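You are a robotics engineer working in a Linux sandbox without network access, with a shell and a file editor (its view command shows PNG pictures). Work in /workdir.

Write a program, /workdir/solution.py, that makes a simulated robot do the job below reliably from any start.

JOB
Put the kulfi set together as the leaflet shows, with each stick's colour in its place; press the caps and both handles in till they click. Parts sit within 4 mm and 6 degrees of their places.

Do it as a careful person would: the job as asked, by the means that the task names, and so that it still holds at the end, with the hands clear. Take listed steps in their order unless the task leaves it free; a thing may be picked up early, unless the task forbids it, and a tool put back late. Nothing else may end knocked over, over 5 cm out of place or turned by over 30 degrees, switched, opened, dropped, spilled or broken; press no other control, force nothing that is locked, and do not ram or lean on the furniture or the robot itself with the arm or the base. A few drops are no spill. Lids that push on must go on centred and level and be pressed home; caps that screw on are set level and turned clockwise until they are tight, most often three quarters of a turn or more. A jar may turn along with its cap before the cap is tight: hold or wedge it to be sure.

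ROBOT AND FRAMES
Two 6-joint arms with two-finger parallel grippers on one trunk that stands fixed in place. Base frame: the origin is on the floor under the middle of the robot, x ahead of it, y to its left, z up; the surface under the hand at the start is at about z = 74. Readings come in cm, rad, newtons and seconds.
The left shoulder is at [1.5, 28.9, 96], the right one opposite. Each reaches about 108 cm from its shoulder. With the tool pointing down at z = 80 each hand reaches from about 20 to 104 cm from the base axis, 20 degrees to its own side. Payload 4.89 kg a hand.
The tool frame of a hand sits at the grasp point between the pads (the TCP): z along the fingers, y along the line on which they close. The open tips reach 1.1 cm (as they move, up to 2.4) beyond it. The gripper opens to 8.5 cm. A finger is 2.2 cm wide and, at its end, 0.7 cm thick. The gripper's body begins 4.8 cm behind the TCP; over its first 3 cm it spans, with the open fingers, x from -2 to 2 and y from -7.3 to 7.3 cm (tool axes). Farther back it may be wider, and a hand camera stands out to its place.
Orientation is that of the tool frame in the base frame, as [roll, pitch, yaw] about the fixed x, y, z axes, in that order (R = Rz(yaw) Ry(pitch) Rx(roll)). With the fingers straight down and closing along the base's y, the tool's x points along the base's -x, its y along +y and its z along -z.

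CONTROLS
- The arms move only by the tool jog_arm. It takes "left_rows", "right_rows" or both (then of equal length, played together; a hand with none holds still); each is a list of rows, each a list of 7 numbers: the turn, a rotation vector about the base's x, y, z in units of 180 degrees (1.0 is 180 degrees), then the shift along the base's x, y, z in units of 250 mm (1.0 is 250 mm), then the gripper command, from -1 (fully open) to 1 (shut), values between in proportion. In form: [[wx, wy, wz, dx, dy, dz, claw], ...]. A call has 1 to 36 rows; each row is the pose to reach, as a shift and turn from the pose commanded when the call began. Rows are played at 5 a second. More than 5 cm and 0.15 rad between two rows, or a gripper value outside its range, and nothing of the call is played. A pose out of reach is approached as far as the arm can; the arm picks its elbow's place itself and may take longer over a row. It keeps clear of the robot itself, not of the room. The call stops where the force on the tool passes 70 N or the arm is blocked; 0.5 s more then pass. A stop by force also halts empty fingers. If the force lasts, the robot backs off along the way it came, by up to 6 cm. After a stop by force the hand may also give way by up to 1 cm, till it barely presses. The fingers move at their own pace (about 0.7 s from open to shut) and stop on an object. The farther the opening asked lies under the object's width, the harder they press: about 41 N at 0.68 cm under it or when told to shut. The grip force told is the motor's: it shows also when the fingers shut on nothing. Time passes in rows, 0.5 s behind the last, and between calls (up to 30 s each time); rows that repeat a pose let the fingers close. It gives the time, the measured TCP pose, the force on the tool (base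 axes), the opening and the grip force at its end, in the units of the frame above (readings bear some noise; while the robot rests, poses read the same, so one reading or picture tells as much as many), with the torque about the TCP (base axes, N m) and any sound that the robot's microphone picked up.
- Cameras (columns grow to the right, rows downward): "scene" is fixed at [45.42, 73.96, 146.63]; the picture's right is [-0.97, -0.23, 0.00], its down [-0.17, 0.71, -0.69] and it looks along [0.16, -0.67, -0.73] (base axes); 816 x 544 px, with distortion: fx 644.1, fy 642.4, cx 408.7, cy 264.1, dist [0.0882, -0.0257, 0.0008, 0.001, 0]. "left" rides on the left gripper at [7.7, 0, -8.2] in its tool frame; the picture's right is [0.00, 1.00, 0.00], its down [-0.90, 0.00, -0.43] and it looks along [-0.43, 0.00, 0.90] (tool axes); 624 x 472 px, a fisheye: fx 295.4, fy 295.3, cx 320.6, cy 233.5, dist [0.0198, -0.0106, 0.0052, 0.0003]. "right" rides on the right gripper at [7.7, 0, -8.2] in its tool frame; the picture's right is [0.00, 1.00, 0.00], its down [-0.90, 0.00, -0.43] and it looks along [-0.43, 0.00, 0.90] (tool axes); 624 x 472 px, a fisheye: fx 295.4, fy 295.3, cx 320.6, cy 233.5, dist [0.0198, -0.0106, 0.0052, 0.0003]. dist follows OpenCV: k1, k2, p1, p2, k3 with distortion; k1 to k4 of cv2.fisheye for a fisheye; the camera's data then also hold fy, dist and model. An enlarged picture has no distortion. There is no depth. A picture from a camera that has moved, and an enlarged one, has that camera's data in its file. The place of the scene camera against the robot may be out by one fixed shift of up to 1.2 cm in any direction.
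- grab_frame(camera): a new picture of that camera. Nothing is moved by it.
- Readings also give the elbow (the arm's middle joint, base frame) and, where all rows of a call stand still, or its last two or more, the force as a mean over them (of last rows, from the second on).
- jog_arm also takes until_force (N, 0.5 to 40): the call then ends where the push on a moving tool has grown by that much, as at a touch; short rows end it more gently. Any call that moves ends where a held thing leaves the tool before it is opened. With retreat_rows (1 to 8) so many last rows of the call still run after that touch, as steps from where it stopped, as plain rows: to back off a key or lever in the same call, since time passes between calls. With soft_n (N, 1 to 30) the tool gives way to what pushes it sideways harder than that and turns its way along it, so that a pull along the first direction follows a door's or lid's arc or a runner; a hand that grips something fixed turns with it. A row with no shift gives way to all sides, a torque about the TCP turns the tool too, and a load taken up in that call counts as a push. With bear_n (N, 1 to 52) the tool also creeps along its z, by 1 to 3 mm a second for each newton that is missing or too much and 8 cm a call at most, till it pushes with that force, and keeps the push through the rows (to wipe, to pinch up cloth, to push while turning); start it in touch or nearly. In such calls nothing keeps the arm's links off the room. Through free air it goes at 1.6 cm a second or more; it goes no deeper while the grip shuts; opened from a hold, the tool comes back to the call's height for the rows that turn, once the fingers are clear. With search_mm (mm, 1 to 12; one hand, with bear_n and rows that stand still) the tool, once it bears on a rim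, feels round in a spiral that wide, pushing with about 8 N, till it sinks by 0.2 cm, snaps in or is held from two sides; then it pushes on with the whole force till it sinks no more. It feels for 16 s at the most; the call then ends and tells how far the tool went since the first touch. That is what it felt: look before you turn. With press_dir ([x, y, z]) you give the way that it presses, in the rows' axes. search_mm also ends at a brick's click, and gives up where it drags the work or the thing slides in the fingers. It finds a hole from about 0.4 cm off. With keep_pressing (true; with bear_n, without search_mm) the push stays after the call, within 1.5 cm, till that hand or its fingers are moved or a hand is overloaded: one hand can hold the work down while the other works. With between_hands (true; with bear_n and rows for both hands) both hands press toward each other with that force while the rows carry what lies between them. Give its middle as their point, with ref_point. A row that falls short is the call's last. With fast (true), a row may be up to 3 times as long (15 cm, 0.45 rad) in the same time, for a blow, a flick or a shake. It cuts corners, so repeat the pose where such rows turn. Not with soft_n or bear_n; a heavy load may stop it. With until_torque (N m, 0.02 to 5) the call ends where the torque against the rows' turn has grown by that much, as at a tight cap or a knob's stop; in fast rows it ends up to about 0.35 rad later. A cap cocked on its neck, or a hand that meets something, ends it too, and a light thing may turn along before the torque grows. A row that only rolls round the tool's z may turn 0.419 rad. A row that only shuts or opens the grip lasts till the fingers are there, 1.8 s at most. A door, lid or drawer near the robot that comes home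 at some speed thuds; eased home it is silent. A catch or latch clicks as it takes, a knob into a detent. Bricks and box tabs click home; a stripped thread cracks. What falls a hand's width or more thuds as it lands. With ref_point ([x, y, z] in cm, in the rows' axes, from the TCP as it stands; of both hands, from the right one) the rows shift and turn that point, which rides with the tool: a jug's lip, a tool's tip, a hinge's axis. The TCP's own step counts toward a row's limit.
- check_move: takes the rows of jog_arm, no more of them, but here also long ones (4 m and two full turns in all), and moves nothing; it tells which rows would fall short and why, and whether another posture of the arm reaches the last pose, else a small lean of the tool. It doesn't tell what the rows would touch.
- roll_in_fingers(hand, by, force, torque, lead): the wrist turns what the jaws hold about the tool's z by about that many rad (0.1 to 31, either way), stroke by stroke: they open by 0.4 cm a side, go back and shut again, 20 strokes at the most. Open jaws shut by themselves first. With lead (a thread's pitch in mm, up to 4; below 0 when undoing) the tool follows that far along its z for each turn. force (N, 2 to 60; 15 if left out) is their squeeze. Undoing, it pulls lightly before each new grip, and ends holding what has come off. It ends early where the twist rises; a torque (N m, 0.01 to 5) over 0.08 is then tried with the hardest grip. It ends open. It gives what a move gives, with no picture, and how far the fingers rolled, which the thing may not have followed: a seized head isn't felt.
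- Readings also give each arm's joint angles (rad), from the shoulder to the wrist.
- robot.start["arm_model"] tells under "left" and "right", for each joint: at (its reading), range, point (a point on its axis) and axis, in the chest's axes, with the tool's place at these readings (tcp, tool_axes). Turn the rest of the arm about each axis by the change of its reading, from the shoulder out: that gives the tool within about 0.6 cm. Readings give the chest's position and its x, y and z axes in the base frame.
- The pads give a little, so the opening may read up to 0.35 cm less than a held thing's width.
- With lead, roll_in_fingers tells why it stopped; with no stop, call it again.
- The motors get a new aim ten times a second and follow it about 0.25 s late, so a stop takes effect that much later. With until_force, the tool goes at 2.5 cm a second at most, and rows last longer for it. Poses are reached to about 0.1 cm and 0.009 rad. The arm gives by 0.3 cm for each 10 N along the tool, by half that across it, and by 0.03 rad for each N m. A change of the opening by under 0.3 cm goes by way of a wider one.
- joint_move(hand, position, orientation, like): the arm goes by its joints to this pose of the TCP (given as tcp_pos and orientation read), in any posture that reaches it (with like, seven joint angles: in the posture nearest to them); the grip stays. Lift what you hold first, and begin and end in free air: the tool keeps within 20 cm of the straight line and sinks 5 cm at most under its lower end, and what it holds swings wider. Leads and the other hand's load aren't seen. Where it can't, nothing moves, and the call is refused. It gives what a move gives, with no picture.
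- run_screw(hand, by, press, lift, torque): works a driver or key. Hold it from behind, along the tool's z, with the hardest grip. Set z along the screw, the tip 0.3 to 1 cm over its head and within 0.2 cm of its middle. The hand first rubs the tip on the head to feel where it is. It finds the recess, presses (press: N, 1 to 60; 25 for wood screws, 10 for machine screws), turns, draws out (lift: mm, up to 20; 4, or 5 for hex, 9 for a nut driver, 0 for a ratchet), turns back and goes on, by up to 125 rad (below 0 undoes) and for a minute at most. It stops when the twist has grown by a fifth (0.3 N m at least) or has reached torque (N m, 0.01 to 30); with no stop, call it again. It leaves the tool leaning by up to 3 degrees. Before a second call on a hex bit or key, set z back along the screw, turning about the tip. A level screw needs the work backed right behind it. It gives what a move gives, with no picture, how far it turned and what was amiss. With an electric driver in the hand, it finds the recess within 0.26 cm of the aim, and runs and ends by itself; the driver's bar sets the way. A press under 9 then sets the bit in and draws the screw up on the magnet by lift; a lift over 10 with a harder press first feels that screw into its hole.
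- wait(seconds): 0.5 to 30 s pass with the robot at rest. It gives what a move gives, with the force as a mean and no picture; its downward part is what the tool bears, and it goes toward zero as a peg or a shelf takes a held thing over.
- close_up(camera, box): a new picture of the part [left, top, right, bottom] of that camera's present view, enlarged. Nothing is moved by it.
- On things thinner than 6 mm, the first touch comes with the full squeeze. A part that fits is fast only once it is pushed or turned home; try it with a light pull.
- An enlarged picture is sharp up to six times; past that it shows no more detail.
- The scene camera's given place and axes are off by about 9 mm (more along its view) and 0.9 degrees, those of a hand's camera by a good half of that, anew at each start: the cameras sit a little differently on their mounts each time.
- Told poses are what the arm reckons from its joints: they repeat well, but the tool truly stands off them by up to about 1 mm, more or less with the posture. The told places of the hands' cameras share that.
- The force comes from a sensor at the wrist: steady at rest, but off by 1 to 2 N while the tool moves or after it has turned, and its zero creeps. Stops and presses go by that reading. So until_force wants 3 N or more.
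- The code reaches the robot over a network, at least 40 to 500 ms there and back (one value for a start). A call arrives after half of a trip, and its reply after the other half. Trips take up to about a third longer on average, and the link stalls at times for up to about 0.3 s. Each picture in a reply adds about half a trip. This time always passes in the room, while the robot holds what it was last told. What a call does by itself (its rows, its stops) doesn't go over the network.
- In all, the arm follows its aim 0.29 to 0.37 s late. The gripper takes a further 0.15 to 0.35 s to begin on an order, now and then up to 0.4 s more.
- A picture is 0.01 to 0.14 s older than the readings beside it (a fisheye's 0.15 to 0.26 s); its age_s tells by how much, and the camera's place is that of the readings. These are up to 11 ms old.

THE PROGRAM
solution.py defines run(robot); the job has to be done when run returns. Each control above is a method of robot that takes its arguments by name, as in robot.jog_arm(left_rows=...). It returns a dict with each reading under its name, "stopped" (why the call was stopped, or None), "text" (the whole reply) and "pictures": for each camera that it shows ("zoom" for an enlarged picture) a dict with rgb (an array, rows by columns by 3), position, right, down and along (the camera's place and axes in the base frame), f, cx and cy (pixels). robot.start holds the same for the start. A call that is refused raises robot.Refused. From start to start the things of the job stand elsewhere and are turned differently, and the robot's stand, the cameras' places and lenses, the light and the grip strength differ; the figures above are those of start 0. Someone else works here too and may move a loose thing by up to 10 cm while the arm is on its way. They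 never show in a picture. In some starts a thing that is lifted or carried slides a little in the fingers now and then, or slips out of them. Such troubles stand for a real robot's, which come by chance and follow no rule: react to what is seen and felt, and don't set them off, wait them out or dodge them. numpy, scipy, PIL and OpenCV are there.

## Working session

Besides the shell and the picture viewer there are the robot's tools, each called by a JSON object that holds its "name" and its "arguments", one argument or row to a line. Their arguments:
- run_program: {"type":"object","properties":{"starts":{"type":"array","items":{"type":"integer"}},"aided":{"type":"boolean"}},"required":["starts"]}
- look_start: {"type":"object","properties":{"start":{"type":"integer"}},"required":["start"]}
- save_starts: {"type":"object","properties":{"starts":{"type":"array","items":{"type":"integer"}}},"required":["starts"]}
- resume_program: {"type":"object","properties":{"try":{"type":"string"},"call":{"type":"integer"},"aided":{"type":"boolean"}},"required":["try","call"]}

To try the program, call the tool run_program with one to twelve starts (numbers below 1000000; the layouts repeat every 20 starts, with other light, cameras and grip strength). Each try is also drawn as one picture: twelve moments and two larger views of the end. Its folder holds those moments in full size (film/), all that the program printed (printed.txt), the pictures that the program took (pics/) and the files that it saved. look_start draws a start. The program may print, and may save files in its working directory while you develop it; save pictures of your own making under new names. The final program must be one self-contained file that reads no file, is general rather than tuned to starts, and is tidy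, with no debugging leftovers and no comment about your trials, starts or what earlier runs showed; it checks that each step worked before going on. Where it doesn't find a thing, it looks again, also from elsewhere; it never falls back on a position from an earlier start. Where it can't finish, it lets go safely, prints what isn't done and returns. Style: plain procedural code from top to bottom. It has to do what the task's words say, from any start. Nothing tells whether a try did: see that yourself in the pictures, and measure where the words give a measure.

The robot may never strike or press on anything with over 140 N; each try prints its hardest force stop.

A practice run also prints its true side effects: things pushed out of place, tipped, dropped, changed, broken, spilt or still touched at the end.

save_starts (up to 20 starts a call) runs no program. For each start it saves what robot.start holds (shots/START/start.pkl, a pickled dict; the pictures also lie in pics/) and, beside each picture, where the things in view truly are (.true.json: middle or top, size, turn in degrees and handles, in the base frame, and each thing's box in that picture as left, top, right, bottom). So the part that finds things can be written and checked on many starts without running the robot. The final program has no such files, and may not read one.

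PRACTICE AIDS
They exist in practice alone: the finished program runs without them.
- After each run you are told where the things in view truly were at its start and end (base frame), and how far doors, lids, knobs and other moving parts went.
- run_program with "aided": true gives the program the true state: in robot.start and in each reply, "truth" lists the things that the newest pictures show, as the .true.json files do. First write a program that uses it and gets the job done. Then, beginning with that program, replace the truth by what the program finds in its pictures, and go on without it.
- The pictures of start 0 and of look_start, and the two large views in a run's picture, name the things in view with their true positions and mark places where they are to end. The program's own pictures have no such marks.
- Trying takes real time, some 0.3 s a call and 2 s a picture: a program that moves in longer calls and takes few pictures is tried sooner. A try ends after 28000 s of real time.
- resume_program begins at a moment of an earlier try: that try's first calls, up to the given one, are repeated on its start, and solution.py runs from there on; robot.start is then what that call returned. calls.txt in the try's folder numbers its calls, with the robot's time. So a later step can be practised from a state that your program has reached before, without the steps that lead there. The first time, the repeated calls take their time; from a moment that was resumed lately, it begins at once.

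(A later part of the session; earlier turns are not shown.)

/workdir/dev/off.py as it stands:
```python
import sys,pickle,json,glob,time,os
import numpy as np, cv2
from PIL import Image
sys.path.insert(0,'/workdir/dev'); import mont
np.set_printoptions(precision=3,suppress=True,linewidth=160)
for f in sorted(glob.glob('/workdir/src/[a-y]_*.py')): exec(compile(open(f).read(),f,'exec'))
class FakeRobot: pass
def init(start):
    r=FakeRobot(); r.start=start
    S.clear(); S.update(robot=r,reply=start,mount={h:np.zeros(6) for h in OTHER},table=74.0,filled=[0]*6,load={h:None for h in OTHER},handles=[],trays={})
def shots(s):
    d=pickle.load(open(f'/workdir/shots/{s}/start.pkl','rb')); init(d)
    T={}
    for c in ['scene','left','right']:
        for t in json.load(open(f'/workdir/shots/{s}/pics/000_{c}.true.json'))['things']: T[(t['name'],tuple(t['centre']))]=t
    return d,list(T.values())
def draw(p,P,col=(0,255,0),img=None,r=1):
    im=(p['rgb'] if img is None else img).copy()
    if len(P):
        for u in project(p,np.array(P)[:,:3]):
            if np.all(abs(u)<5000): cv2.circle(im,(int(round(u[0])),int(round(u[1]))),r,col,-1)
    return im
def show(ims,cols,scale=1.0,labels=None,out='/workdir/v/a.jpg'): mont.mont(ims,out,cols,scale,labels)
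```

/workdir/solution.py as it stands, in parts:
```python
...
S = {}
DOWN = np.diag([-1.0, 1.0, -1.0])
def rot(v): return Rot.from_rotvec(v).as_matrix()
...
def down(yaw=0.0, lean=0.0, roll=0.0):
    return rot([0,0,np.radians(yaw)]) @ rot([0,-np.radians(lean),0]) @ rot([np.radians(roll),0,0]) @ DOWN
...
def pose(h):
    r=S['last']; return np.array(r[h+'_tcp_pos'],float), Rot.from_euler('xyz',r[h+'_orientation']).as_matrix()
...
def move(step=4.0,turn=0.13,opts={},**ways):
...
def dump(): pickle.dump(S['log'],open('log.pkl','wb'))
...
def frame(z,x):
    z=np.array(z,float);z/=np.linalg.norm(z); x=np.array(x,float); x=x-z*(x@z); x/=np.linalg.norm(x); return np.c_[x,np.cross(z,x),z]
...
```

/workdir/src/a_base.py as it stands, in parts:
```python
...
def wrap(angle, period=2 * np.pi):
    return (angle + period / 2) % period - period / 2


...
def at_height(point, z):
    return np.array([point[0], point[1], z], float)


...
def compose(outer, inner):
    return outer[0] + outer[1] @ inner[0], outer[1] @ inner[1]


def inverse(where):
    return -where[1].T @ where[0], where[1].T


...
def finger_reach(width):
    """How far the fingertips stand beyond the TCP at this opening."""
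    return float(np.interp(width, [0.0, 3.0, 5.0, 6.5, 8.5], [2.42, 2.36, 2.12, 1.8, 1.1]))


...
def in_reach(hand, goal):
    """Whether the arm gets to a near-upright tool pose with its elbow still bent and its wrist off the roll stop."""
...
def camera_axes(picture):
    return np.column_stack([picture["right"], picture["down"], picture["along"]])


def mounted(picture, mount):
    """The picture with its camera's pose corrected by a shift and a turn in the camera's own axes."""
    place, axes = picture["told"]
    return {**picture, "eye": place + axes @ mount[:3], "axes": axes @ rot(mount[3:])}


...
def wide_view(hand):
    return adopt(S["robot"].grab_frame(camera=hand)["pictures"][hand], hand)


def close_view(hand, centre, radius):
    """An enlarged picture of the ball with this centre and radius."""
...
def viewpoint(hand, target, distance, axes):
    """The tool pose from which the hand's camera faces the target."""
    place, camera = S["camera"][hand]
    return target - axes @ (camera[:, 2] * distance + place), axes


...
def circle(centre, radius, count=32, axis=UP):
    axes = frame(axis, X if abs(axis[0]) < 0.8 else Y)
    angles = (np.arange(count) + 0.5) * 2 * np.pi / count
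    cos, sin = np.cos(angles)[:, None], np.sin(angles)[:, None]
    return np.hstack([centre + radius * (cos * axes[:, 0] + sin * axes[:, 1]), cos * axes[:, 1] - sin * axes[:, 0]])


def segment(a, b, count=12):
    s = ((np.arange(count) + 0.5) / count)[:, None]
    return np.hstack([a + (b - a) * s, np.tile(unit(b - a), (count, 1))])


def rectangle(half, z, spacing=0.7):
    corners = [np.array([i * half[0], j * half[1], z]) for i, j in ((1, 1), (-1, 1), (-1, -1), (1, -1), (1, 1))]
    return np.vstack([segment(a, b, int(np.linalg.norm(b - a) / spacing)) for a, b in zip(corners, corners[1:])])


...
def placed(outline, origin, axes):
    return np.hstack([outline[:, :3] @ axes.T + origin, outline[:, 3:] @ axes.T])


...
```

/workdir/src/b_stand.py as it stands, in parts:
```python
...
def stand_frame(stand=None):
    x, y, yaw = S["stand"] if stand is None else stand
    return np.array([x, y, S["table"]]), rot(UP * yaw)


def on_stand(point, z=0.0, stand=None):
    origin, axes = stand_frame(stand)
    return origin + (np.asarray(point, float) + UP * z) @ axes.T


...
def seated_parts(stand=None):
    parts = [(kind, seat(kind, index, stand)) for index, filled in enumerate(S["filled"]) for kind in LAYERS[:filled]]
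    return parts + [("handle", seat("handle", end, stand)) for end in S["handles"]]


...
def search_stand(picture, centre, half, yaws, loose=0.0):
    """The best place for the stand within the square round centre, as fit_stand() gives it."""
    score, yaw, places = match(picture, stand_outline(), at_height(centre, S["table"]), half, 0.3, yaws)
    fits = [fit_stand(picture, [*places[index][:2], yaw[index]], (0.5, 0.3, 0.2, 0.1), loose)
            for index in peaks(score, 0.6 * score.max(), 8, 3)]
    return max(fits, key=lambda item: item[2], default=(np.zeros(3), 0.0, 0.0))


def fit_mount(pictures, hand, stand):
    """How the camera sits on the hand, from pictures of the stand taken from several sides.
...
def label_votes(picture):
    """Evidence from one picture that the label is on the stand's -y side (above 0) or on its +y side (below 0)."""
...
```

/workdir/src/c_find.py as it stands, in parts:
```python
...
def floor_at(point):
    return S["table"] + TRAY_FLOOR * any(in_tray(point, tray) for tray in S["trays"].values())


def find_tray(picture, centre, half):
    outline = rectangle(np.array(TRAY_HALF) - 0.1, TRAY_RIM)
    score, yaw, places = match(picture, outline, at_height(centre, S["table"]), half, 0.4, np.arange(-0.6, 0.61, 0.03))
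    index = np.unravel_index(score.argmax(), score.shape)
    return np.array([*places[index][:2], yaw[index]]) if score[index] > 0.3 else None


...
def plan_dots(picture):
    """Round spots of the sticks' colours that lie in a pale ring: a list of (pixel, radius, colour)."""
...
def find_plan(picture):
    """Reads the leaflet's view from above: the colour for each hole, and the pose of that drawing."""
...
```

View /workdir/v/a.jpg

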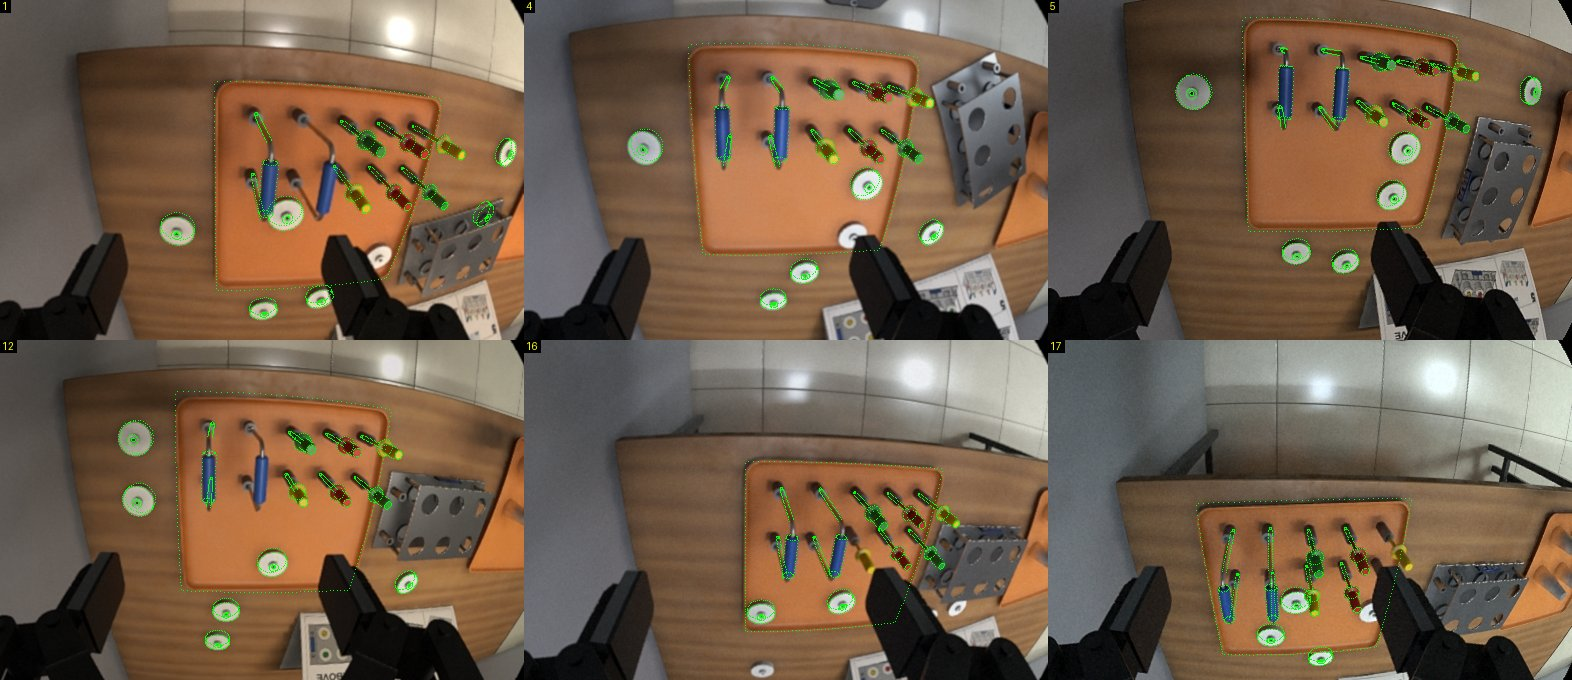

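```bash
cd /workdir; cat > src/d_survey.py <<'E'


# ---------------------------------------------------------------- keeping clear

def body_points(kind, where):
    rings = [circle(a + (b - a) * s, radius_a + (radius_b - radius_a) * s, int(8 + 8 * radius_b), b - a)
             for a, b, radius_a, radius_b in RODS[kind] for s in np.linspace(0, 1, 2 + int(np.linalg.norm(b - a) / 0.8))]
    return placed(np.vstack(rings), *where)[:, :3]


def leaflet_points():
    left, right, low, high = LEAFLET_EDGES
    sheet = np.array([(x, y, 0.0) for x in np.linspace(left, right, 28) for y in np.linspace(low, high, 21)])
    return S["leaflet"][0] + sheet @ S["leaflet"][1].T


def obstacles(without=None):
    """Points on everything that the gripper must not touch."""
    clouds = [body_points(thing["kind"], thing["where"]) for thing in S["things"] if thing is not without]
    clouds += [body_points(kind, where) for kind, where in seated_parts()]
    clouds += [circle(place + UP * 3.2, 0.7, 10)[:, :3] for place in S["holders"]]
    rims = [rectangle(np.array(TRAY_HALF) - inset, z) for inset, z in ((0.0, TRAY_RIM), (0.4, TRAY_RIM), (0.9, 0.8))]
    clouds += [placed(np.vstack(rims), at_height(tray, S["table"]), rot(UP * tray[2]))[:, :3] for tray in S["trays"].values()]
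    stand = [rectangle(np.array(PLATE_HALF) - inset, PLATE_Z) for inset in np.arange(0, 6.1, 1.0)]
    stand += [rectangle(BASE_HALF, SEAT_Z), segment(*[np.array([x, -BASE_HALF[1], 2.4]) for x in (-3, 3)])]
    stand += [circle(np.array([x, y, SOCKET_Z]), 0.7, 10) for x in (-SOCKET_X, SOCKET_X) for y in (-SOCKET_Y, SOCKET_Y)]
    return np.vstack(clouds + [on_stand(np.vstack(stand)[:, :3]), leaflet_points()])


def clearance(tool, width, cloud):
    """The least distance between the points and the room that the gripper takes up on its way in along its axis."""
    local = (cloud - tool[0]) @ tool[1]
    local = local[np.hypot(local[:, 0], local[:, 1]) < 14]
    local[:, 1] = np.abs(local[:, 1])
    inner, tip = width / 2, finger_reach(width)
    boxes = ((-1.1, 1.1, inner, inner + 0.7, tip), (-1.1, 1.1, inner, inner + 1.4, tip - 0.55),
             (-1.9, 1.9, -1, inner + 1.6, tip - 3.6), (-1.4, 1.4, -1, inner + 3.5, tip - 4.3),
             (-1.4, 1.4, -1, inner / 2 + 5.2, -3.8), (-1.4, 1.4, -1, 6.6 + 0.12 * width, -5.3),
             (-5.5, 10.1, -1, 1.7, -8.3), (-3.9, 3.9, -1, 3.9, -10.1), (-7.0, 7.0, -1, 7.0, -18.0))
    least = 5.0
    for x0, x1, y0, y1, z1 in boxes if len(local) else ():
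        outside = np.column_stack([np.maximum(x0 - local[:, 0], local[:, 0] - x1),
                                   np.maximum(y0 - local[:, 1], local[:, 1] - y1), local[:, 2] - z1])
        least = min(least, (np.linalg.norm(np.maximum(outside, 0), axis=1) + np.minimum(outside.max(axis=1), 0)).min())
    return least


def hang(hand, axes):
    """How far the fingers or their load reach below the TCP with the tool turned this way."""
    load = S["load"][hand]
    if load is None:
        return 2.8
    return max(2.8, -body_points(load["kind"], compose((np.zeros(3), axes), load["hold"]))[:, 2].min())


def safe_height(hand, axes):
    tallest = BOSS_Z + STICK_LENGTH - STICK_SHAFT if max(S["filled"]) == 3 else SEAT_Z + HANDLE_HEIGHT + HANDLE_GRIP_RADIUS
    return S["table"] + tallest + 1.5 + hang(hand, axes)


def route(hand, goal):
    """Waypoints to the goal that pass over everything on the table and in front of the leaflet."""
    place, axes = pose(hand)
    height = max(safe_height(hand, axes), safe_height(hand, goal[1]))
    start, end = at_height(place, max(place[2], height)), at_height(goal[0], max(goal[0][2], height))
    way = [(start, axes)] if start[2] > place[2] + 0.3 else []
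    if S["leaflet"] is not None:
        sheet = leaflet_points()
        sheet = sheet[sheet[:, 2] > min(start[2], end[2]) - hang(hand, axes) - 2]
        line = np.linspace(start, end, 12)[1:-1]
        if len(sheet) and np.linalg.norm(line[:, None, :2] - sheet[:, :2], axis=2).min() < 9:
            near, far = sorted((start, end), key=lambda point: point[0])
            way.append((np.array([near[0], far[1], far[2]]), axes if far is start else goal[1]))
    return way + ([(end, goal[1])] if end[2] > goal[0][2] + 0.3 else []) + [goal]


def travel(**goals):
    return move({hand: route(hand, goal) for hand, goal in goals.items()})


def rest_pose(hand):
    return np.array([np.clip(S["stand"][0] - 8, 45, 65), 42.0 if hand == "left" else -33.0, S["table"] + 33]), DOWN


def make_room(hand):
    """Sends the other hand to its own side, unless it is there."""
    other = OTHER[hand]
    if SIDE[other] * (pose(other)[0][1] - rest_pose(other)[0][1]) < -3:
        travel(**{other: rest_pose(other)})


# ---------------------------------------------------------------- the first look round

def begin(robot):
    S.clear()
    S.update(robot=robot, reply=robot.start, clicks=0, table=74.0, stand=np.array([60.0, 0.0, 0.0]), leaflet=None,
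             filled=[0] * 6, handles=[], things=[], trays={}, holders=[], mount={}, width={}, load={}, lens={}, camera={})
    for hand in OTHER:
        lens = robot.start["pictures"][hand]
        S["lens"][hand], S["mount"][hand], S["width"][hand], S["load"][hand] = lens, np.zeros(6), FULL_OPENING, None
        S["camera"][hand] = compose(inverse(pose(hand)), (np.array(lens["position"], float), camera_axes(lens)))


def locate_stand(hand, picture):
    """Finds the stand anywhere on the table, but for which way round it is."""
    for x, y in ((0, 0), (55, 0), (68, 0), (60, 15), (60, -12), (45, 0)):
        if x:
            travel(**{hand: (np.array([x, y, S["table"] + 34]), DOWN)})
            picture = wide_view(hand)
        stand, _, share = search_stand(picture, np.array([65.0, 0.0, 0.0]), 30, np.arange(0, np.pi, 0.05), 2.0)
        if share > 0.55:
            S["stand"] = np.array([*stand[:2], S["stand"][2] + wrap(stand[2] - S["stand"][2], np.pi)])
            return True
    return False


def stand_views(hand):
    """Pictures of the stand from above, from the front and from both sides."""
    pictures = []
    wishes = (((0, -20, 29), (0, -10, 29), (0, 0, 29), (0, 10, 29)), ((75, 0, 27), (60, 10, 27), (45, 20, 27)),
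              ((0, 25, 34), (0, 15, 34)), ((-75, 0, 31), (-60, 10, 31), (-45, 20, 31)))
    for choices in wishes:
        centre = on_stand(np.zeros(3), PLATE_Z)
        poses = [viewpoint(hand, centre, distance, down(np.radians(yaw * SIDE[hand]), np.radians(lean)))
                 for yaw, lean, distance in choices]
        poses = [goal for goal in poses if in_reach(hand, goal)]
        if poses:
            travel(**{hand: poses[0]})
            pictures.append(close_view(hand, centre, 14))
    return pictures


def calibrate(hand):
    """Works out how the hand's camera sits on it. Returns the pictures, or None if the stand is not to be seen."""
    for _ in range(3):
        pictures = stand_views(hand)
        mount, stand, rise, shares = fit_mount(pictures, hand, S["stand"])
        if len(pictures) > 2 and min(shares) > 0.6 and np.abs(mount[:3]).max() < 2.0:
            S["mount"][hand], S["stand"] = mount, stand
            S["table"] += rise
            return [mounted(picture, mount) for picture in pictures]
        if not locate_stand(hand, wide_view(hand)):
            break
    return None


def settle_label(hand, pictures):
    """Turns the stand's frame so that its label is on the -y side."""
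    votes = sum(map(label_votes, pictures))
    for side, lean in ((1, 0.0), (-1, 0.0), (1, 0.3), (-1, 0.3)):
        if abs(votes) >= 1:
            break
        yaw = np.clip(wrap(S["stand"][2] - side * np.pi / 2), -1.8, 1.8)
        label = on_stand(Y * side * BASE_HALF[1], 1.5)
        goal = viewpoint(hand, label, 32, down(yaw, lean))
        if in_reach(hand, goal):
            travel(**{hand: goal})
            votes += label_votes(close_view(hand, label, 8))
    if votes < 0:
        S["stand"][2] = wrap(S["stand"][2] + np.pi)
    return abs(votes) >= 0.5


def read_leaflet(hand):
    """The colour for each hole, read in a wide picture and again in an enlarged one."""
    for back, side, yaw in ((8, -8, 0.0), (2, -2, 0.0), (14, -14, 0.2), (4, 10, 0.0), (10, -20, -0.3), (0, -8, -0.3)):
        goal = np.array([min(S["stand"][0] - back, 72), S["stand"][1] + side, S["table"] + 28]), down(yaw, 0.45)
        travel(**{hand: goal})
        first = find_plan(wide_view(hand))
        second = first and find_plan(close_view(hand, first[1][0], 9))
        if second and second[0] == first[0]:
            S["plan"], S["leaflet"] = second
            return True
    return False


def remember(found, picture):
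    """Takes things into the list; of two sightings of one thing the nearer and clearer one is kept."""
    for thing in found:
        thing["merit"] = thing["share"] / np.linalg.norm(thing["where"][0] - picture["eye"])
        same = [old for old in S["things"] if old["kind"] == thing["kind"] and gap(old["where"][0], thing["where"][0]) < 2]
        if all(old["merit"] < thing["merit"] for old in same):
            forget(*same)
            S["things"].append(thing)


def forget(*things):
    S["things"] = [old for old in S["things"] if not any(old is thing for thing in things)]


def on_stand_area(point, margin=0.0):
    origin, axes = stand_frame()
    return np.all(np.abs((point - origin) @ axes)[:2] < np.array(BASE_HALF) + margin)


def on_leaflet(picture, point):
    origin, axes = S["leaflet"]
    eye, point = (picture["eye"] - origin) @ axes, (point - origin) @ axes
    x, y, _ = eye + (point - eye) * eye[2] / (eye[2] - point[2] + 1e-9)
    left, right, low, high = LEAFLET_EDGES
    return point[2] < 0 and left < x < right and low < y < high


def find_things(picture, kind, centre, half):
    finder = {"mould": find_moulds, "cap": find_caps, "stick": find_sticks, "handle": find_handles}[kind]
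    return [thing for thing in finder(picture, centre, half)
            if not on_stand_area(thing["where"][0]) and not on_leaflet(picture, thing["where"][0])
            and (kind == "cap" or floor_at(thing["where"][0]) > S["table"] or len(S["trays"]) < 2)]


def survey(hand, shift=0.0):
    """Looks over the hand's side of the table and lists the parts that are there."""
    x, y = S["stand"][:2]
    kinds = ("mould",) if hand == "left" else ("cap", "stick", "handle")
    forget(*[thing for thing in S["things"] if thing["kind"] in kinds])
    spots = ((x - 1, 32, 0.0), (x + 7, 38, 0.0)) if hand == "left" else \
        ((x - 2, y - 4, 0.0), (x + 12, -32, 0.0), (x - 3, -26, 0.0))
    pictures = []
    for spot_x, spot_y, lean in spots:
        goal = np.array([np.clip(spot_x + shift, 45, 82), spot_y + shift / 2, S["table"] + 30]), down(0.0, lean)
        travel(**{hand: goal})
        pictures.append(wide_view(hand))
    tray = find_tray(pictures[-1], np.array([x + 3, SIDE[hand] * 31, 0.0]), 20)
    if tray is not None:
        S["trays"][hand] = tray
    for picture in pictures:
        for kind in kinds:
            centre, half = (picture["eye"] + X * 10, 36) if kind == "cap" else (picture["eye"], 20)
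            remember(find_things(picture, kind, centre, half), picture)


def look_round():
    """Calibrates both cameras on the stand, reads the leaflet and lists the parts. Returns what failed, or None."""
    if not locate_stand("left", adopt(S["robot"].start["pictures"]["left"], "left")):
        return "the stand was not found"
    make_room("left")
    if not calibrate("left"):
        return "the left camera could not be checked against the stand"
    left_table = S["table"]
    travel(left=rest_pose("left"))
    pictures = calibrate("right")
    if not pictures:
        return "the right camera could not be checked against the stand"
    S["table"] = (S["table"] + left_table) / 2
    if not settle_label("right", pictures):
        return "the stand's label was not found"
    if not read_leaflet("right"):
        return "the leaflet could not be read"
    survey("right")
    survey("left")
    return None
E
cat > dev/hooks.py <<'E'


import pickle as _pk, copy as _cp, time as _tm, traceback as _tb, inspect as _in
np.set_printoptions(precision=2, suppress=True, linewidth=170)
_LOG = []
def _t(): return '[%.0f]' % S['reply']['time_s']
_adopt = adopt
def adopt(picture, hand):
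    p = _adopt(picture, hand)
    st = {k: _cp.deepcopy(v) for k, v in S.items() if k not in ('robot', 'reply', 'lens')}
    who = [f.function for f in _in.stack()[1:4]]
    _LOG.append(dict(pic={k: v for k, v in p.items() if k not in ('rgb', 'tone')}, S=st, who=who, time=S['reply']['time_s'], sig=int(p['rgb'][::7, ::7].sum())))
    p['n'] = len(_LOG) - 1
    return p
_jog = jog
def jog(**a):
    r = _jog(**a)
    extra = [l for l in r['text'].split('\n') if not l.startswith(('left_', 'right_', 'chest', 'time_s', 'left joints', 'right joints', 'truth'))]
    extra = [e for e in extra if 'as much as was asked' not in e]
    if extra: print(_t(), 'JOG', [e[:200] for e in extra])
    return r
def _short(v):
    if isinstance(v, dict):
        if 'rgb' in v: return '<pic %s>' % v.get('n')
        return '{' + ', '.join('%s:%s' % (k, _short(x)) for k, x in v.items()) + '}'
    if isinstance(v, np.ndarray) and v.shape == (3, 3): return 'z%s' % np.round(v[:, 2], 3).tolist()
    if isinstance(v, np.ndarray): return str(np.round(v, 3 if abs(v).max() < 2 else 2).tolist()) if v.size < 11 else 'arr'
    if isinstance(v, (list, tuple)): return '(' + ' '.join(map(_short, v)) + ')'
    if isinstance(v, (float, np.floating)): return '%.2f' % v
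    return str(v)
def _trace(name, args=True):
    f = globals()[name]
    def g(*a, **k):
        r = f(*a, **k); print(_t(), name, _short(a) if args else '', '->', _short(r)); return r
    globals()[name] = g
for _n in TRACE:
    if _n in globals(): _trace(_n)
_run = run
def run(robot):
    t0 = _tm.time(); c0 = _tm.process_time()
    try: _run(robot)
    except Exception: print('CRASH', _tb.format_exc()[-1500:])
    _pk.dump(dict(log=_LOG, S={k: v for k, v in S.items() if k not in ('robot', 'reply', 'lens')}, arm=robot.start.get('arm_model')), open('log.pkl', 'wb'))
    print('END real %.0f cpu %.0f pics %d' % (_tm.time() - t0, _tm.process_time() - c0, len(_LOG)))
E
cat > dev/run_survey.py <<'E'
TRACE=['fit_mount','label_votes','find_plan','find_tray']
def run(robot):
    begin(robot)
    print(look_round())
    print('STAND',S['stand'],np.degrees(S['stand'][2]),S['table'],''.join(c[0] for c in S['plan']))
    print('THINGS',[(t['kind'][0]+t.get('colour',' ')[0],*t['where'][0][:2].round(1).tolist()) for t in S['things']])
E
cat src/[a-d]_*.py dev/run_survey.py dev/hooks.py > solution.py; python3 -c "import solution"
```

```text
(no output)
```

{"name": "run_program", "arguments": {
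  "starts": [1,4,7],
  "aided": true
}}

```text
start 1: the program ran to its end; ended at 68 s after 38 calls; force stops 0; side effects: none; picture: runs/007_start1/film.png
truly, at the start (base frame, cm): kulfi stand middle [79.7, 3.3, 76.8], turned 101.0 degrees; kulfi mould middle [62.4, 44.8, 79.0], turned -95.0 degrees; kulfi stick middle [64.6, -21.1, 79.7], turned -90.0 degrees; kulfi mould middle [61.7, 35.9, 79.0], turned -95.0 degrees; kulfi stick middle [58.1, -15.4, 79.7], turned -90.0 degrees; kulfi mould middle [61.0, 26.9, 79.0], turned -95.0 degrees; kulfi stick middle [58.2, -26.5, 79.7], turned -90.0 degrees; kulfi mould middle [72.4, 44.0, 79.0], turned -95.0 degrees; kulfi stick middle [64.7, -15.4, 79.7], turned -90.0 degrees; kulfi mould middle [71.7, 35.0, 79.0], turned -95.0 degrees; kulfi stick middle [58.2, -21.0, 79.7], turned -90.0 degrees; kulfi mould middle [70.9, 26.1, 79.0], turned -95.0 degrees; kulfi stick middle [64.6, -26.6, 79.7], turned -90.0 degrees; mould cap middle [60.7, 8.7, 75.0], turned -97.0 degrees; mould cap middle [71.4, -32.8, 75.4], turned -40.0 degrees; mould cap middle [92.5, -33.8, 75.0], turned -145.0 degrees
truly, at the end (base frame, cm): kulfi stand middle [79.7, 3.3, 76.8], turned 101.0 degrees; kulfi mould middle [62.4, 44.8, 79.0], turned -95.0 degrees; kulfi stick middle [64.6, -21.1, 79.7], turned -90.0 degrees; kulfi mould middle [61.7, 35.9, 79.0], turned -95.0 degrees; kulfi stick middle [58.1, -15.4, 79.7], turned -90.0 degrees; kulfi mould middle [61.0, 26.9, 79.0], turned -95.0 degrees; kulfi stick middle [58.2, -26.5, 79.7], turned -90.0 degrees; kulfi mould middle [72.4, 44.0, 79.0], turned -95.0 degrees; kulfi stick middle [64.7, -15.4, 79.7], turned -90.0 degrees; kulfi mould middle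 [71.7, 35.0, 79.0], turned -95.0 degrees; kulfi stick middle [58.2, -21.0, 79.7], turned -90.0 degrees; kulfi mould middle [70.9, 26.1, 79.0], turned -95.0 degrees; kulfi stick middle [64.6, -26.6, 79.7], turned -90.0 degrees; mould cap middle [60.7, 8.7, 75.0], turned -97.0 degrees; mould cap middle [71.4, -32.8, 75.4], turned -40.0 degrees; mould cap middle [92.5, -33.8, 75.0], turned -145.0 degrees
[15] fit_mount ((<pic 1> <pic 2> <pic 3> <pic 4>) left [79.06, 3.54, -1.38]) -> ([-0.604, 0.841, -0.348, 0.004, 0.007, -0.004] [79.76, 3.3, -1.37] 0.02 (0.91 0.95 0.77 0.96))
[36] fit_mount ((<pic 5> <pic 6> <pic 7> <pic 8>) right [79.76, 3.3, -1.37]) -> ([-0.093, -0.112, -0.289, 0.009, -0.005, -0.012] [79.77, 3.28, -1.38] -0.16 (0.85 0.87 0.71 0.92))
[36] label_votes (<pic 5>) -> -1.00
[36] label_votes (<pic 6>) -> 0.00
[36] label_votes (<pic 7>) -> -1.00
[36] label_votes (<pic 8>) -> 0.00
[40] find_plan (<pic 9>) -> None
[42] find_plan (<pic 10>) -> None
[45] find_plan (<pic 11>) -> None
[48] find_plan (<pic 12>) -> None
[51] find_plan (<pic 13>) -> ((red yellow green green red yellow) ([101.8, -9.12, 79.79] z[-0.812, -0.128, 0.57]))
[51] find_plan (<pic 14>) -> ((red yellow green green red yellow) ([101.98, -9.05, 79.75] z[-0.871, -0.122, 0.476]))
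[61] find_tray (<pic 17> [82.77, -31.0, 0.0] 20) -> [67.97, -27.4, 0.0]
[68] find_tray (<pic 19> [82.77, 31.0, 0.0] 20) -> [71.97, 35.4, -0.09]
None
STAND [79.77  3.28  1.76] 100.95306265571641 73.94118230717756 ryggry
THINGS [('c ', 60.7, 8.6), ('sr', 58.3, -21.1), ('c ', 89.8, -23.9), ('c ', 71.4, -32.9), ('c ', 92.4, -34.0), ('c ', 74.5, -48.1), ('c ', 80.2, -15.5), ('sy', 64.5, -26.7), ('sg', 64.7, -15.4), ('sr', 64.5, -21.1), ('sy', 58.1, -15.4), ('h ', 61.4, -37.7), ('h ', 61.5, -32.1), ('m ', 62.2, 44.8), ('m ', 71.6, 34.9), ('m ', 72.3, 44.0), ('m ', 71.0, 25.8)]
END real 89 cpu 4 pics 20

start 4: the program ran to its end; ended at 50 s after 29 calls; force stops 0; side effects: none; picture: runs/007_start4/film.png
truly, at the start (base frame, cm): kulfi stand middle [49.1, -1.0, 76.8], turned -150.0 degrees; kulfi mould middle [47.0, 37.9, 79.0], turned -86.0 degrees; kulfi stick middle [49.6, -25.9, 79.7], turned -90.0 degrees; kulfi mould middle [47.7, 28.9, 79.0], turned -86.0 degrees; kulfi stick middle [43.1, -20.6, 79.7], turned -90.0 degrees; kulfi mould middle [48.3, 20.0, 79.0], turned -86.0 degrees; kulfi stick middle [43.0, -31.5, 79.7], turned -90.0 degrees; kulfi mould middle [57.0, 38.6, 79.0], turned -86.0 degrees; kulfi stick middle [49.6, -20.6, 79.7], turned -90.0 degrees; kulfi mould middle [57.6, 29.7, 79.0], turned -86.0 degrees; kulfi stick middle [43.0, -26.0, 79.7], turned -90.0 degrees; kulfi mould middle [58.3, 20.7, 79.0], turned -86.0 degrees; kulfi stick middle [49.6, -31.4, 79.7], turned -90.0 degrees; mould cap middle [67.3, -22.6, 75.4], turned -49.0 degrees; mould cap middle [68.5, -5.7, 75.0], turned -134.0 degrees; mould cap middle [51.9, -54.5, 75.0], turned 124.0 degrees
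truly, at the end (base frame, cm): kulfi stand middle [49.1, -1.0, 76.8], turned -150.0 degrees; kulfi mould middle [47.0, 37.9, 79.0], turned -86.0 degrees; kulfi stick middle [49.6, -25.9, 79.7], turned -90.0 degrees; kulfi mould middle [47.7, 28.9, 79.0], turned -86.0 degrees; kulfi stick middle [43.1, -20.6, 79.7], turned -90.0 degrees; kulfi mould middle [48.3, 20.0, 79.0], turned -86.0 degrees; kulfi stick middle [43.0, -31.5, 79.7], turned -90.0 degrees; kulfi mould middle [57.0, 38.6, 79.0], turned -86.0 degrees; kulfi stick middle [49.6, -20.6, 79.7], turned -90.0 degrees; kulfi mould middle [57.6, 29.7, 79.0], turned -86.0 degrees; kulfi stick middle [43.0, -26.0, 79.7], turned -90.0 degrees; kulfi mould middle [58.3, 20.7, 79.0], turned -86.0 degrees; kulfi stick middle [49.6, -31.4, 79.7], turned -90.0 degrees; mould cap middle [67.3, -22.6, 75.4], turned -49.0 degrees; mould cap middle [68.5, -5.7, 75.0], turned -134.0 degrees; mould cap middle [51.9, -54.5, 75.0], turned 124.0 degrees
[14] fit_mount ((<pic 1> <pic 2> <pic 3> <pic 4>) left [49.53, -0.91, 0.53]) -> ([-0.201, 0.161, -0.306, 0.011, 0.008, -0.016] [49.26, -0.87, 0.54] 0.08 (0.97 0.94 0.79 0.95))
[33] fit_mount ((<pic 5> <pic 6> <pic 7> <pic 8>) right [49.26, -0.87, 0.54]) -> ([-0.308, -0.186, 0.066, 0.005, 0.006, 0.007] [49.21, -0.84, 0.53] -0.18 (0.87 0.86 0.83 0.92))
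[33] label_votes (<pic 5>) -> 0.00
[33] label_votes (<pic 6>) -> -2.00
[33] label_votes (<pic 7>) -> -2.00
[33] label_votes (<pic 8>) -> 0.00
[37] find_plan (<pic 9>) -> None
[39] find_plan (<pic 10>) -> None
[42] find_plan (<pic 11>) -> None
[44] find_plan (<pic 12>) -> None
[47] find_plan (<pic 13>) -> None
[50] find_plan (<pic 14>) -> None
the leaflet could not be read
CRASH Traceback (most recent call last):
  File "solution.py", line 1144, in run
    try: _run(robot)
         ~~~~^^^^^^^
  File "solution.py", line 1102, in run
    print('STAND',S['stand'],np.degrees(S['stand'][2]),S['table'],''.join(c[0] for c in S['plan']))
                                                                                        ~^^^^^^^^
KeyError: 'plan'

END real 69 cpu 2 pics 15

start 7: the program ran to its end; ended at 57 s after 32 calls; force stops 0; side effects: none; picture: runs/007_start7/film.png
truly, at the start (base frame, cm): kulfi stand middle [65.1, -7.5, 76.8], turned -90.0 degrees; kulfi mould middle [56.9, 34.1, 79.0], turned -96.0 degrees; kulfi stick middle [59.6, -31.1, 79.7], turned -90.0 degrees; kulfi mould middle [55.9, 25.2, 79.0], turned -96.0 degrees; kulfi stick middle [53.1, -25.4, 79.7], turned -90.0 degrees; kulfi mould middle [54.9, 16.2, 79.0], turned -96.0 degrees; kulfi stick middle [53.2, -36.5, 79.7], turned -90.0 degrees; kulfi mould middle [66.8, 33.0, 79.0], turned -96.0 degrees; kulfi stick middle [59.7, -25.4, 79.7], turned -90.0 degrees; kulfi mould middle [65.8, 24.1, 79.0], turned -96.0 degrees; kulfi stick middle [53.2, -31.0, 79.7], turned -90.0 degrees; kulfi mould middle [64.8, 15.1, 79.0], turned -96.0 degrees; kulfi stick middle [59.6, -36.6, 79.7], turned -90.0 degrees; mould cap middle [52.5, -3.0, 75.0], turned 98.0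 degrees; mould cap middle [66.4, -25.4, 75.4], turned -17.0 degrees; mould cap middle [71.9, -56.8, 75.0], turned -126.0 degrees
truly, at the end (base frame, cm): kulfi stand middle [65.1, -7.5, 76.8], turned -90.0 degrees; kulfi mould middle [56.9, 34.1, 79.0], turned -96.0 degrees; kulfi stick middle [59.6, -31.1, 79.7], turned -90.0 degrees; kulfi mould middle [55.9, 25.2, 79.0], turned -96.0 degrees; kulfi stick middle [53.1, -25.4, 79.7], turned -90.0 degrees; kulfi mould middle [54.9, 16.2, 79.0], turned -96.0 degrees; kulfi stick middle [53.2, -36.5, 79.7], turned -90.0 degrees; kulfi mould middle [66.8, 33.0, 79.0], turned -96.0 degrees; kulfi stick middle [59.7, -25.4, 79.7], turned -90.0 degrees; kulfi mould middle [65.8, 24.1, 79.0], turned -96.0 degrees; kulfi stick middle [53.2, -31.0, 79.7], turned -90.0 degrees; kulfi mould middle [64.8, 15.1, 79.0], turned -96.0 degrees; kulfi stick middle [59.6, -36.6, 79.7], turned -90.0 degrees; mould cap middle [52.5, -3.0, 75.0], turned 98.0 degrees; mould cap middle [66.4, -25.4, 75.4], turned -17.0 degrees; mould cap middle [71.9, -56.8, 75.0], turned -126.0 degrees
[15] fit_mount ((<pic 1> <pic 2> <pic 3> <pic 4>) left [64.59, -7.97, 1.56]) -> ([0.01, 0.017, 0.583, -0.0, 0.007, 0.0] [65.06, -7.58, 1.56] 0.09 (0.96 0.94 0.80 0.97))
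[35] fit_mount ((<pic 5> <pic 6> <pic 7> <pic 8>) right [65.06, -7.58, 1.56]) -> ([-0.224, 0.041, 0.198, -0.002, 0.007, 0.004] [64.98, -7.63, 1.57] -0.26 (0.91 0.91 0.82 0.97))
[35] label_votes (<pic 5>) -> 0.00
[35] label_votes (<pic 6>) -> 0.00
[35] label_votes (<pic 7>) -> -2.00
[35] label_votes (<pic 8>) -> 0.00
[40] find_plan (<pic 9>) -> None
[42] find_plan (<pic 10>) -> ((red yellow green green red yellow) ([96.07, -18.19, 79.72] z[-0.86, -0.178, 0.478]))
[42] find_plan (<pic 11>) -> ((red yellow green green red yellow) ([96.25, -18.07, 79.73] z[-0.849, -0.173, 0.499]))
[50] find_tray (<pic 14> [67.98, -31.0, 0.0] 20) -> [64.38, -37.0, 0.0]
[57] find_tray (<pic 16> [67.98, 31.0, 0.0] 20) -> [65.98, 24.2, -0.12]
None
STAND [64.98 -7.63 -1.58] -90.32367718053118 73.95866600967784 ryggry
THINGS [('c ', 52.3, -3.1), ('sy', 52.9, -25.4), ('c ', 66.2, -25.5), ('c ', 71.6, -56.9), ('c ', 72.1, -38.0), ('c ', 89.6, -35.7), ('c ', 79.5, -12.1), ('sg', 59.5, -25.5), ('sr', 53.0, -31.1), ('sg', 53.1, -36.6), ('sy', 59.4, -36.7), ('sr', 59.4, -31.3), ('h ', 56.4, -42.2), ('m ', 56.8, 34.1), ('m ', 65.7, 24.0), ('m ', 54.7, 16.1), ('m ', 64.7, 15.0), ('m ', 66.7, 32.9), ('m ', 55.7, 25.1)]
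END real 79 cpu 4 pics 17
```

```bash
cd /workdir; for d in $(ls -d runs/* | tail -3); do echo $d; cut -c1-420 $d/printed.txt; done
```

```text
runs/007_start1
[15] fit_mount ((<pic 1> <pic 2> <pic 3> <pic 4>) left [79.06, 3.54, -1.38]) -> ([-0.604, 0.841, -0.348, 0.004, 0.007, -0.004] [79.76, 3.3, -1.37] 0.02 (0.91 0.95 0.77 0.96))
[36] fit_mount ((<pic 5> <pic 6> <pic 7> <pic 8>) right [79.76, 3.3, -1.37]) -> ([-0.093, -0.112, -0.289, 0.009, -0.005, -0.012] [79.77, 3.28, -1.38] -0.16 (0.85 0.87 0.71 0.92))
[36] label_votes (<pic 5>) -> -1.00
[36] label_votes (<pic 6>) -> 0.00
[36] label_votes (<pic 7>) -> -1.00
[36] label_votes (<pic 8>) -> 0.00
[40] find_plan (<pic 9>) -> None
[42] find_plan (<pic 10>) -> None
[45] find_plan (<pic 11>) -> None
[48] find_plan (<pic 12>) -> None
[51] find_plan (<pic 13>) -> ((red yellow green green red yellow) ([101.8, -9.12, 79.79] z[-0.812, -0.128, 0.57]))
[51] find_plan (<pic 14>) -> ((red yellow green green red yellow) ([101.98, -9.05, 79.75] z[-0.871, -0.122, 0.476]))
[61] find_tray (<pic 17> [82.77, -31.0, 0.0] 20) -> [67.97, -27.4, 0.0]
[68] find_tray (<pic 19> [82.77, 31.0, 0.0] 20) -> [71.97, 35.4, -0.09]
None
STAND [79.77  3.28  1.76] 100.95306265571641 73.94118230717756 ryggry
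THINGS [('c ', 60.7, 8.6), ('sr', 58.3, -21.1), ('c ', 89.8, -23.9), ('c ', 71.4, -32.9), ('c ', 92.4, -34.0), ('c ', 74.5, -48.1), ('c ', 80.2, -15.5), ('sy', 64.5, -26.7), ('sg', 64.7, -15.4), ('sr', 64.5, -21.1), ('sy', 58.1, -15.4), ('h ', 61.4, -37.7), ('h ', 61.5, -32.1), ('m ', 62.2, 44.8), ('m ', 71.6, 34.9), ('m ', 72.3, 44.0), ('m ', 71.0, 25.8)]
END real 89 cpu 4 pics 20
runs/007_start4
[14] fit_mount ((<pic 1> <pic 2> <pic 3> <pic 4>) left [49.53, -0.91, 0.53]) -> ([-0.201, 0.161, -0.306, 0.011, 0.008, -0.016] [49.26, -0.87, 0.54] 0.08 (0.97 0.94 0.79 0.95))
[33] fit_mount ((<pic 5> <pic 6> <pic 7> <pic 8>) right [49.26, -0.87, 0.54]) -> ([-0.308, -0.186, 0.066, 0.005, 0.006, 0.007] [49.21, -0.84, 0.53] -0.18 (0.87 0.86 0.83 0.92))
[33] label_votes (<pic 5>) -> 0.00
[33] label_votes (<pic 6>) -> -2.00
[33] label_votes (<pic 7>) -> -2.00
[33] label_votes (<pic 8>) -> 0.00
[37] find_plan (<pic 9>) -> None
[39] find_plan (<pic 10>) -> None
[42] find_plan (<pic 11>) -> None
[44] find_plan (<pic 12>) -> None
[47] find_plan (<pic 13>) -> None
[50] find_plan (<pic 14>) -> None
the leaflet could not be read
CRASH Traceback (most recent call last):
  File "solution.py", line 1144, in run
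    try: _run(robot)
         ~~~~^^^^^^^
  File "solution.py", line 1102, in run
    print('STAND',S['stand'],np.degrees(S['stand'][2]),S['table'],''.join(c[0] for c in S['plan']))
                                                                                        ~^^^^^^^^
KeyError: 'plan'

END real 69 cpu 2 pics 15
runs/007_start7
[15] fit_mount ((<pic 1> <pic 2> <pic 3> <pic 4>) left [64.59, -7.97, 1.56]) -> ([0.01, 0.017, 0.583, -0.0, 0.007, 0.0] [65.06, -7.58, 1.56] 0.09 (0.96 0.94 0.80 0.97))
[35] fit_mount ((<pic 5> <pic 6> <pic 7> <pic 8>) right [65.06, -7.58, 1.56]) -> ([-0.224, 0.041, 0.198, -0.002, 0.007, 0.004] [64.98, -7.63, 1.57] -0.26 (0.91 0.91 0.82 0.97))
[35] label_votes (<pic 5>) -> 0.00
[35] label_votes (<pic 6>) -> 0.00
[35] label_votes (<pic 7>) -> -2.00
[35] label_votes (<pic 8>) -> 0.00
[40] find_plan (<pic 9>) -> None
[42] find_plan (<pic 10>) -> ((red yellow green green red yellow) ([96.07, -18.19, 79.72] z[-0.86, -0.178, 0.478]))
[42] find_plan (<pic 11>) -> ((red yellow green green red yellow) ([96.25, -18.07, 79.73] z[-0.849, -0.173, 0.499]))
[50] find_tray (<pic 14> [67.98, -31.0, 0.0] 20) -> [64.38, -37.0, 0.0]
[57] find_tray (<pic 16> [67.98, 31.0, 0.0] 20) -> [65.98, 24.2, -0.12]
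None
STAND [64.98 -7.63 -1.58] -90.32367718053118 73.95866600967784 ryggry
THINGS [('c ', 52.3, -3.1), ('sy', 52.9, -25.4), ('c ', 66.2, -25.5), ('c ', 71.6, -56.9), ('c ', 72.1, -38.0), ('c ', 89.6, -35.7), ('c ', 79.5, -12.1), ('sg', 59.5, -25.5), ('sr', 53.0, -31.1), ('sg', 53.1, -36.6), ('sy', 59.4, -36.7), ('sr', 59.4, -31.3), ('h ', 56.4, -42.2), ('m ', 56.8, 34.1), ('m ', 65.7, 24.0), ('m ', 54.7, 16.1), ('m ', 64.7, 15.0), ('m ', 66.7, 32.9), ('m ', 55.7, 25.1)]
END real 79 cpu 4 pics 17
```

```bash
cd /workdir
cat >> dev/off.py <<'E'
def load(run):
    d=glob.glob(f'/workdir/runs/{run}*')[0] if not run.startswith('/') else run
    D=pickle.load(open(d+'/log.pkl','rb')); files={}
    for f in sorted(glob.glob(d+'/pics/*.png')):
        files[int(np.array(Image.open(f).convert('RGB'))[::7,::7].sum())]=f
    for l in D['log']: l['file']=files.get(l['sig'])
    return D['log']
def pic(l):
    r=FakeRobot(); r.start=pickle.load(open('/workdir/shots/0/start.pkl','rb'))
    S.clear(); S.update(__import__('copy').deepcopy(l['S'])); S['robot']=r; S['reply']=r.start
    rgb=np.array(Image.open(l['file']).convert('RGB')); tone=np.sqrt(rgb.astype(np.float32)+8)*16
    return {**l['pic'],'rgb':rgb,'tone':cv2.GaussianBlur(tone,(0,0),0.8)}
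E
cat > dev/t3.py <<'E'
from off import *
ims=[]
for run,ks in(('007_start1',(9,13,14)),('007_start4',(9,10,11))):
    L=load(run)
    for k in ks:
        p=pic(L[k]); im=p['rgb'].copy()
        for u,r,n in plan_dots(p): cv2.circle(im,(int(u[0]),int(u[1])),int(r+4),(255,0,255),1)
        ims.append(im[:472])
show(ims,3,0.8)
E
cd dev; python3 t3.py
```

```text
(no output)
```

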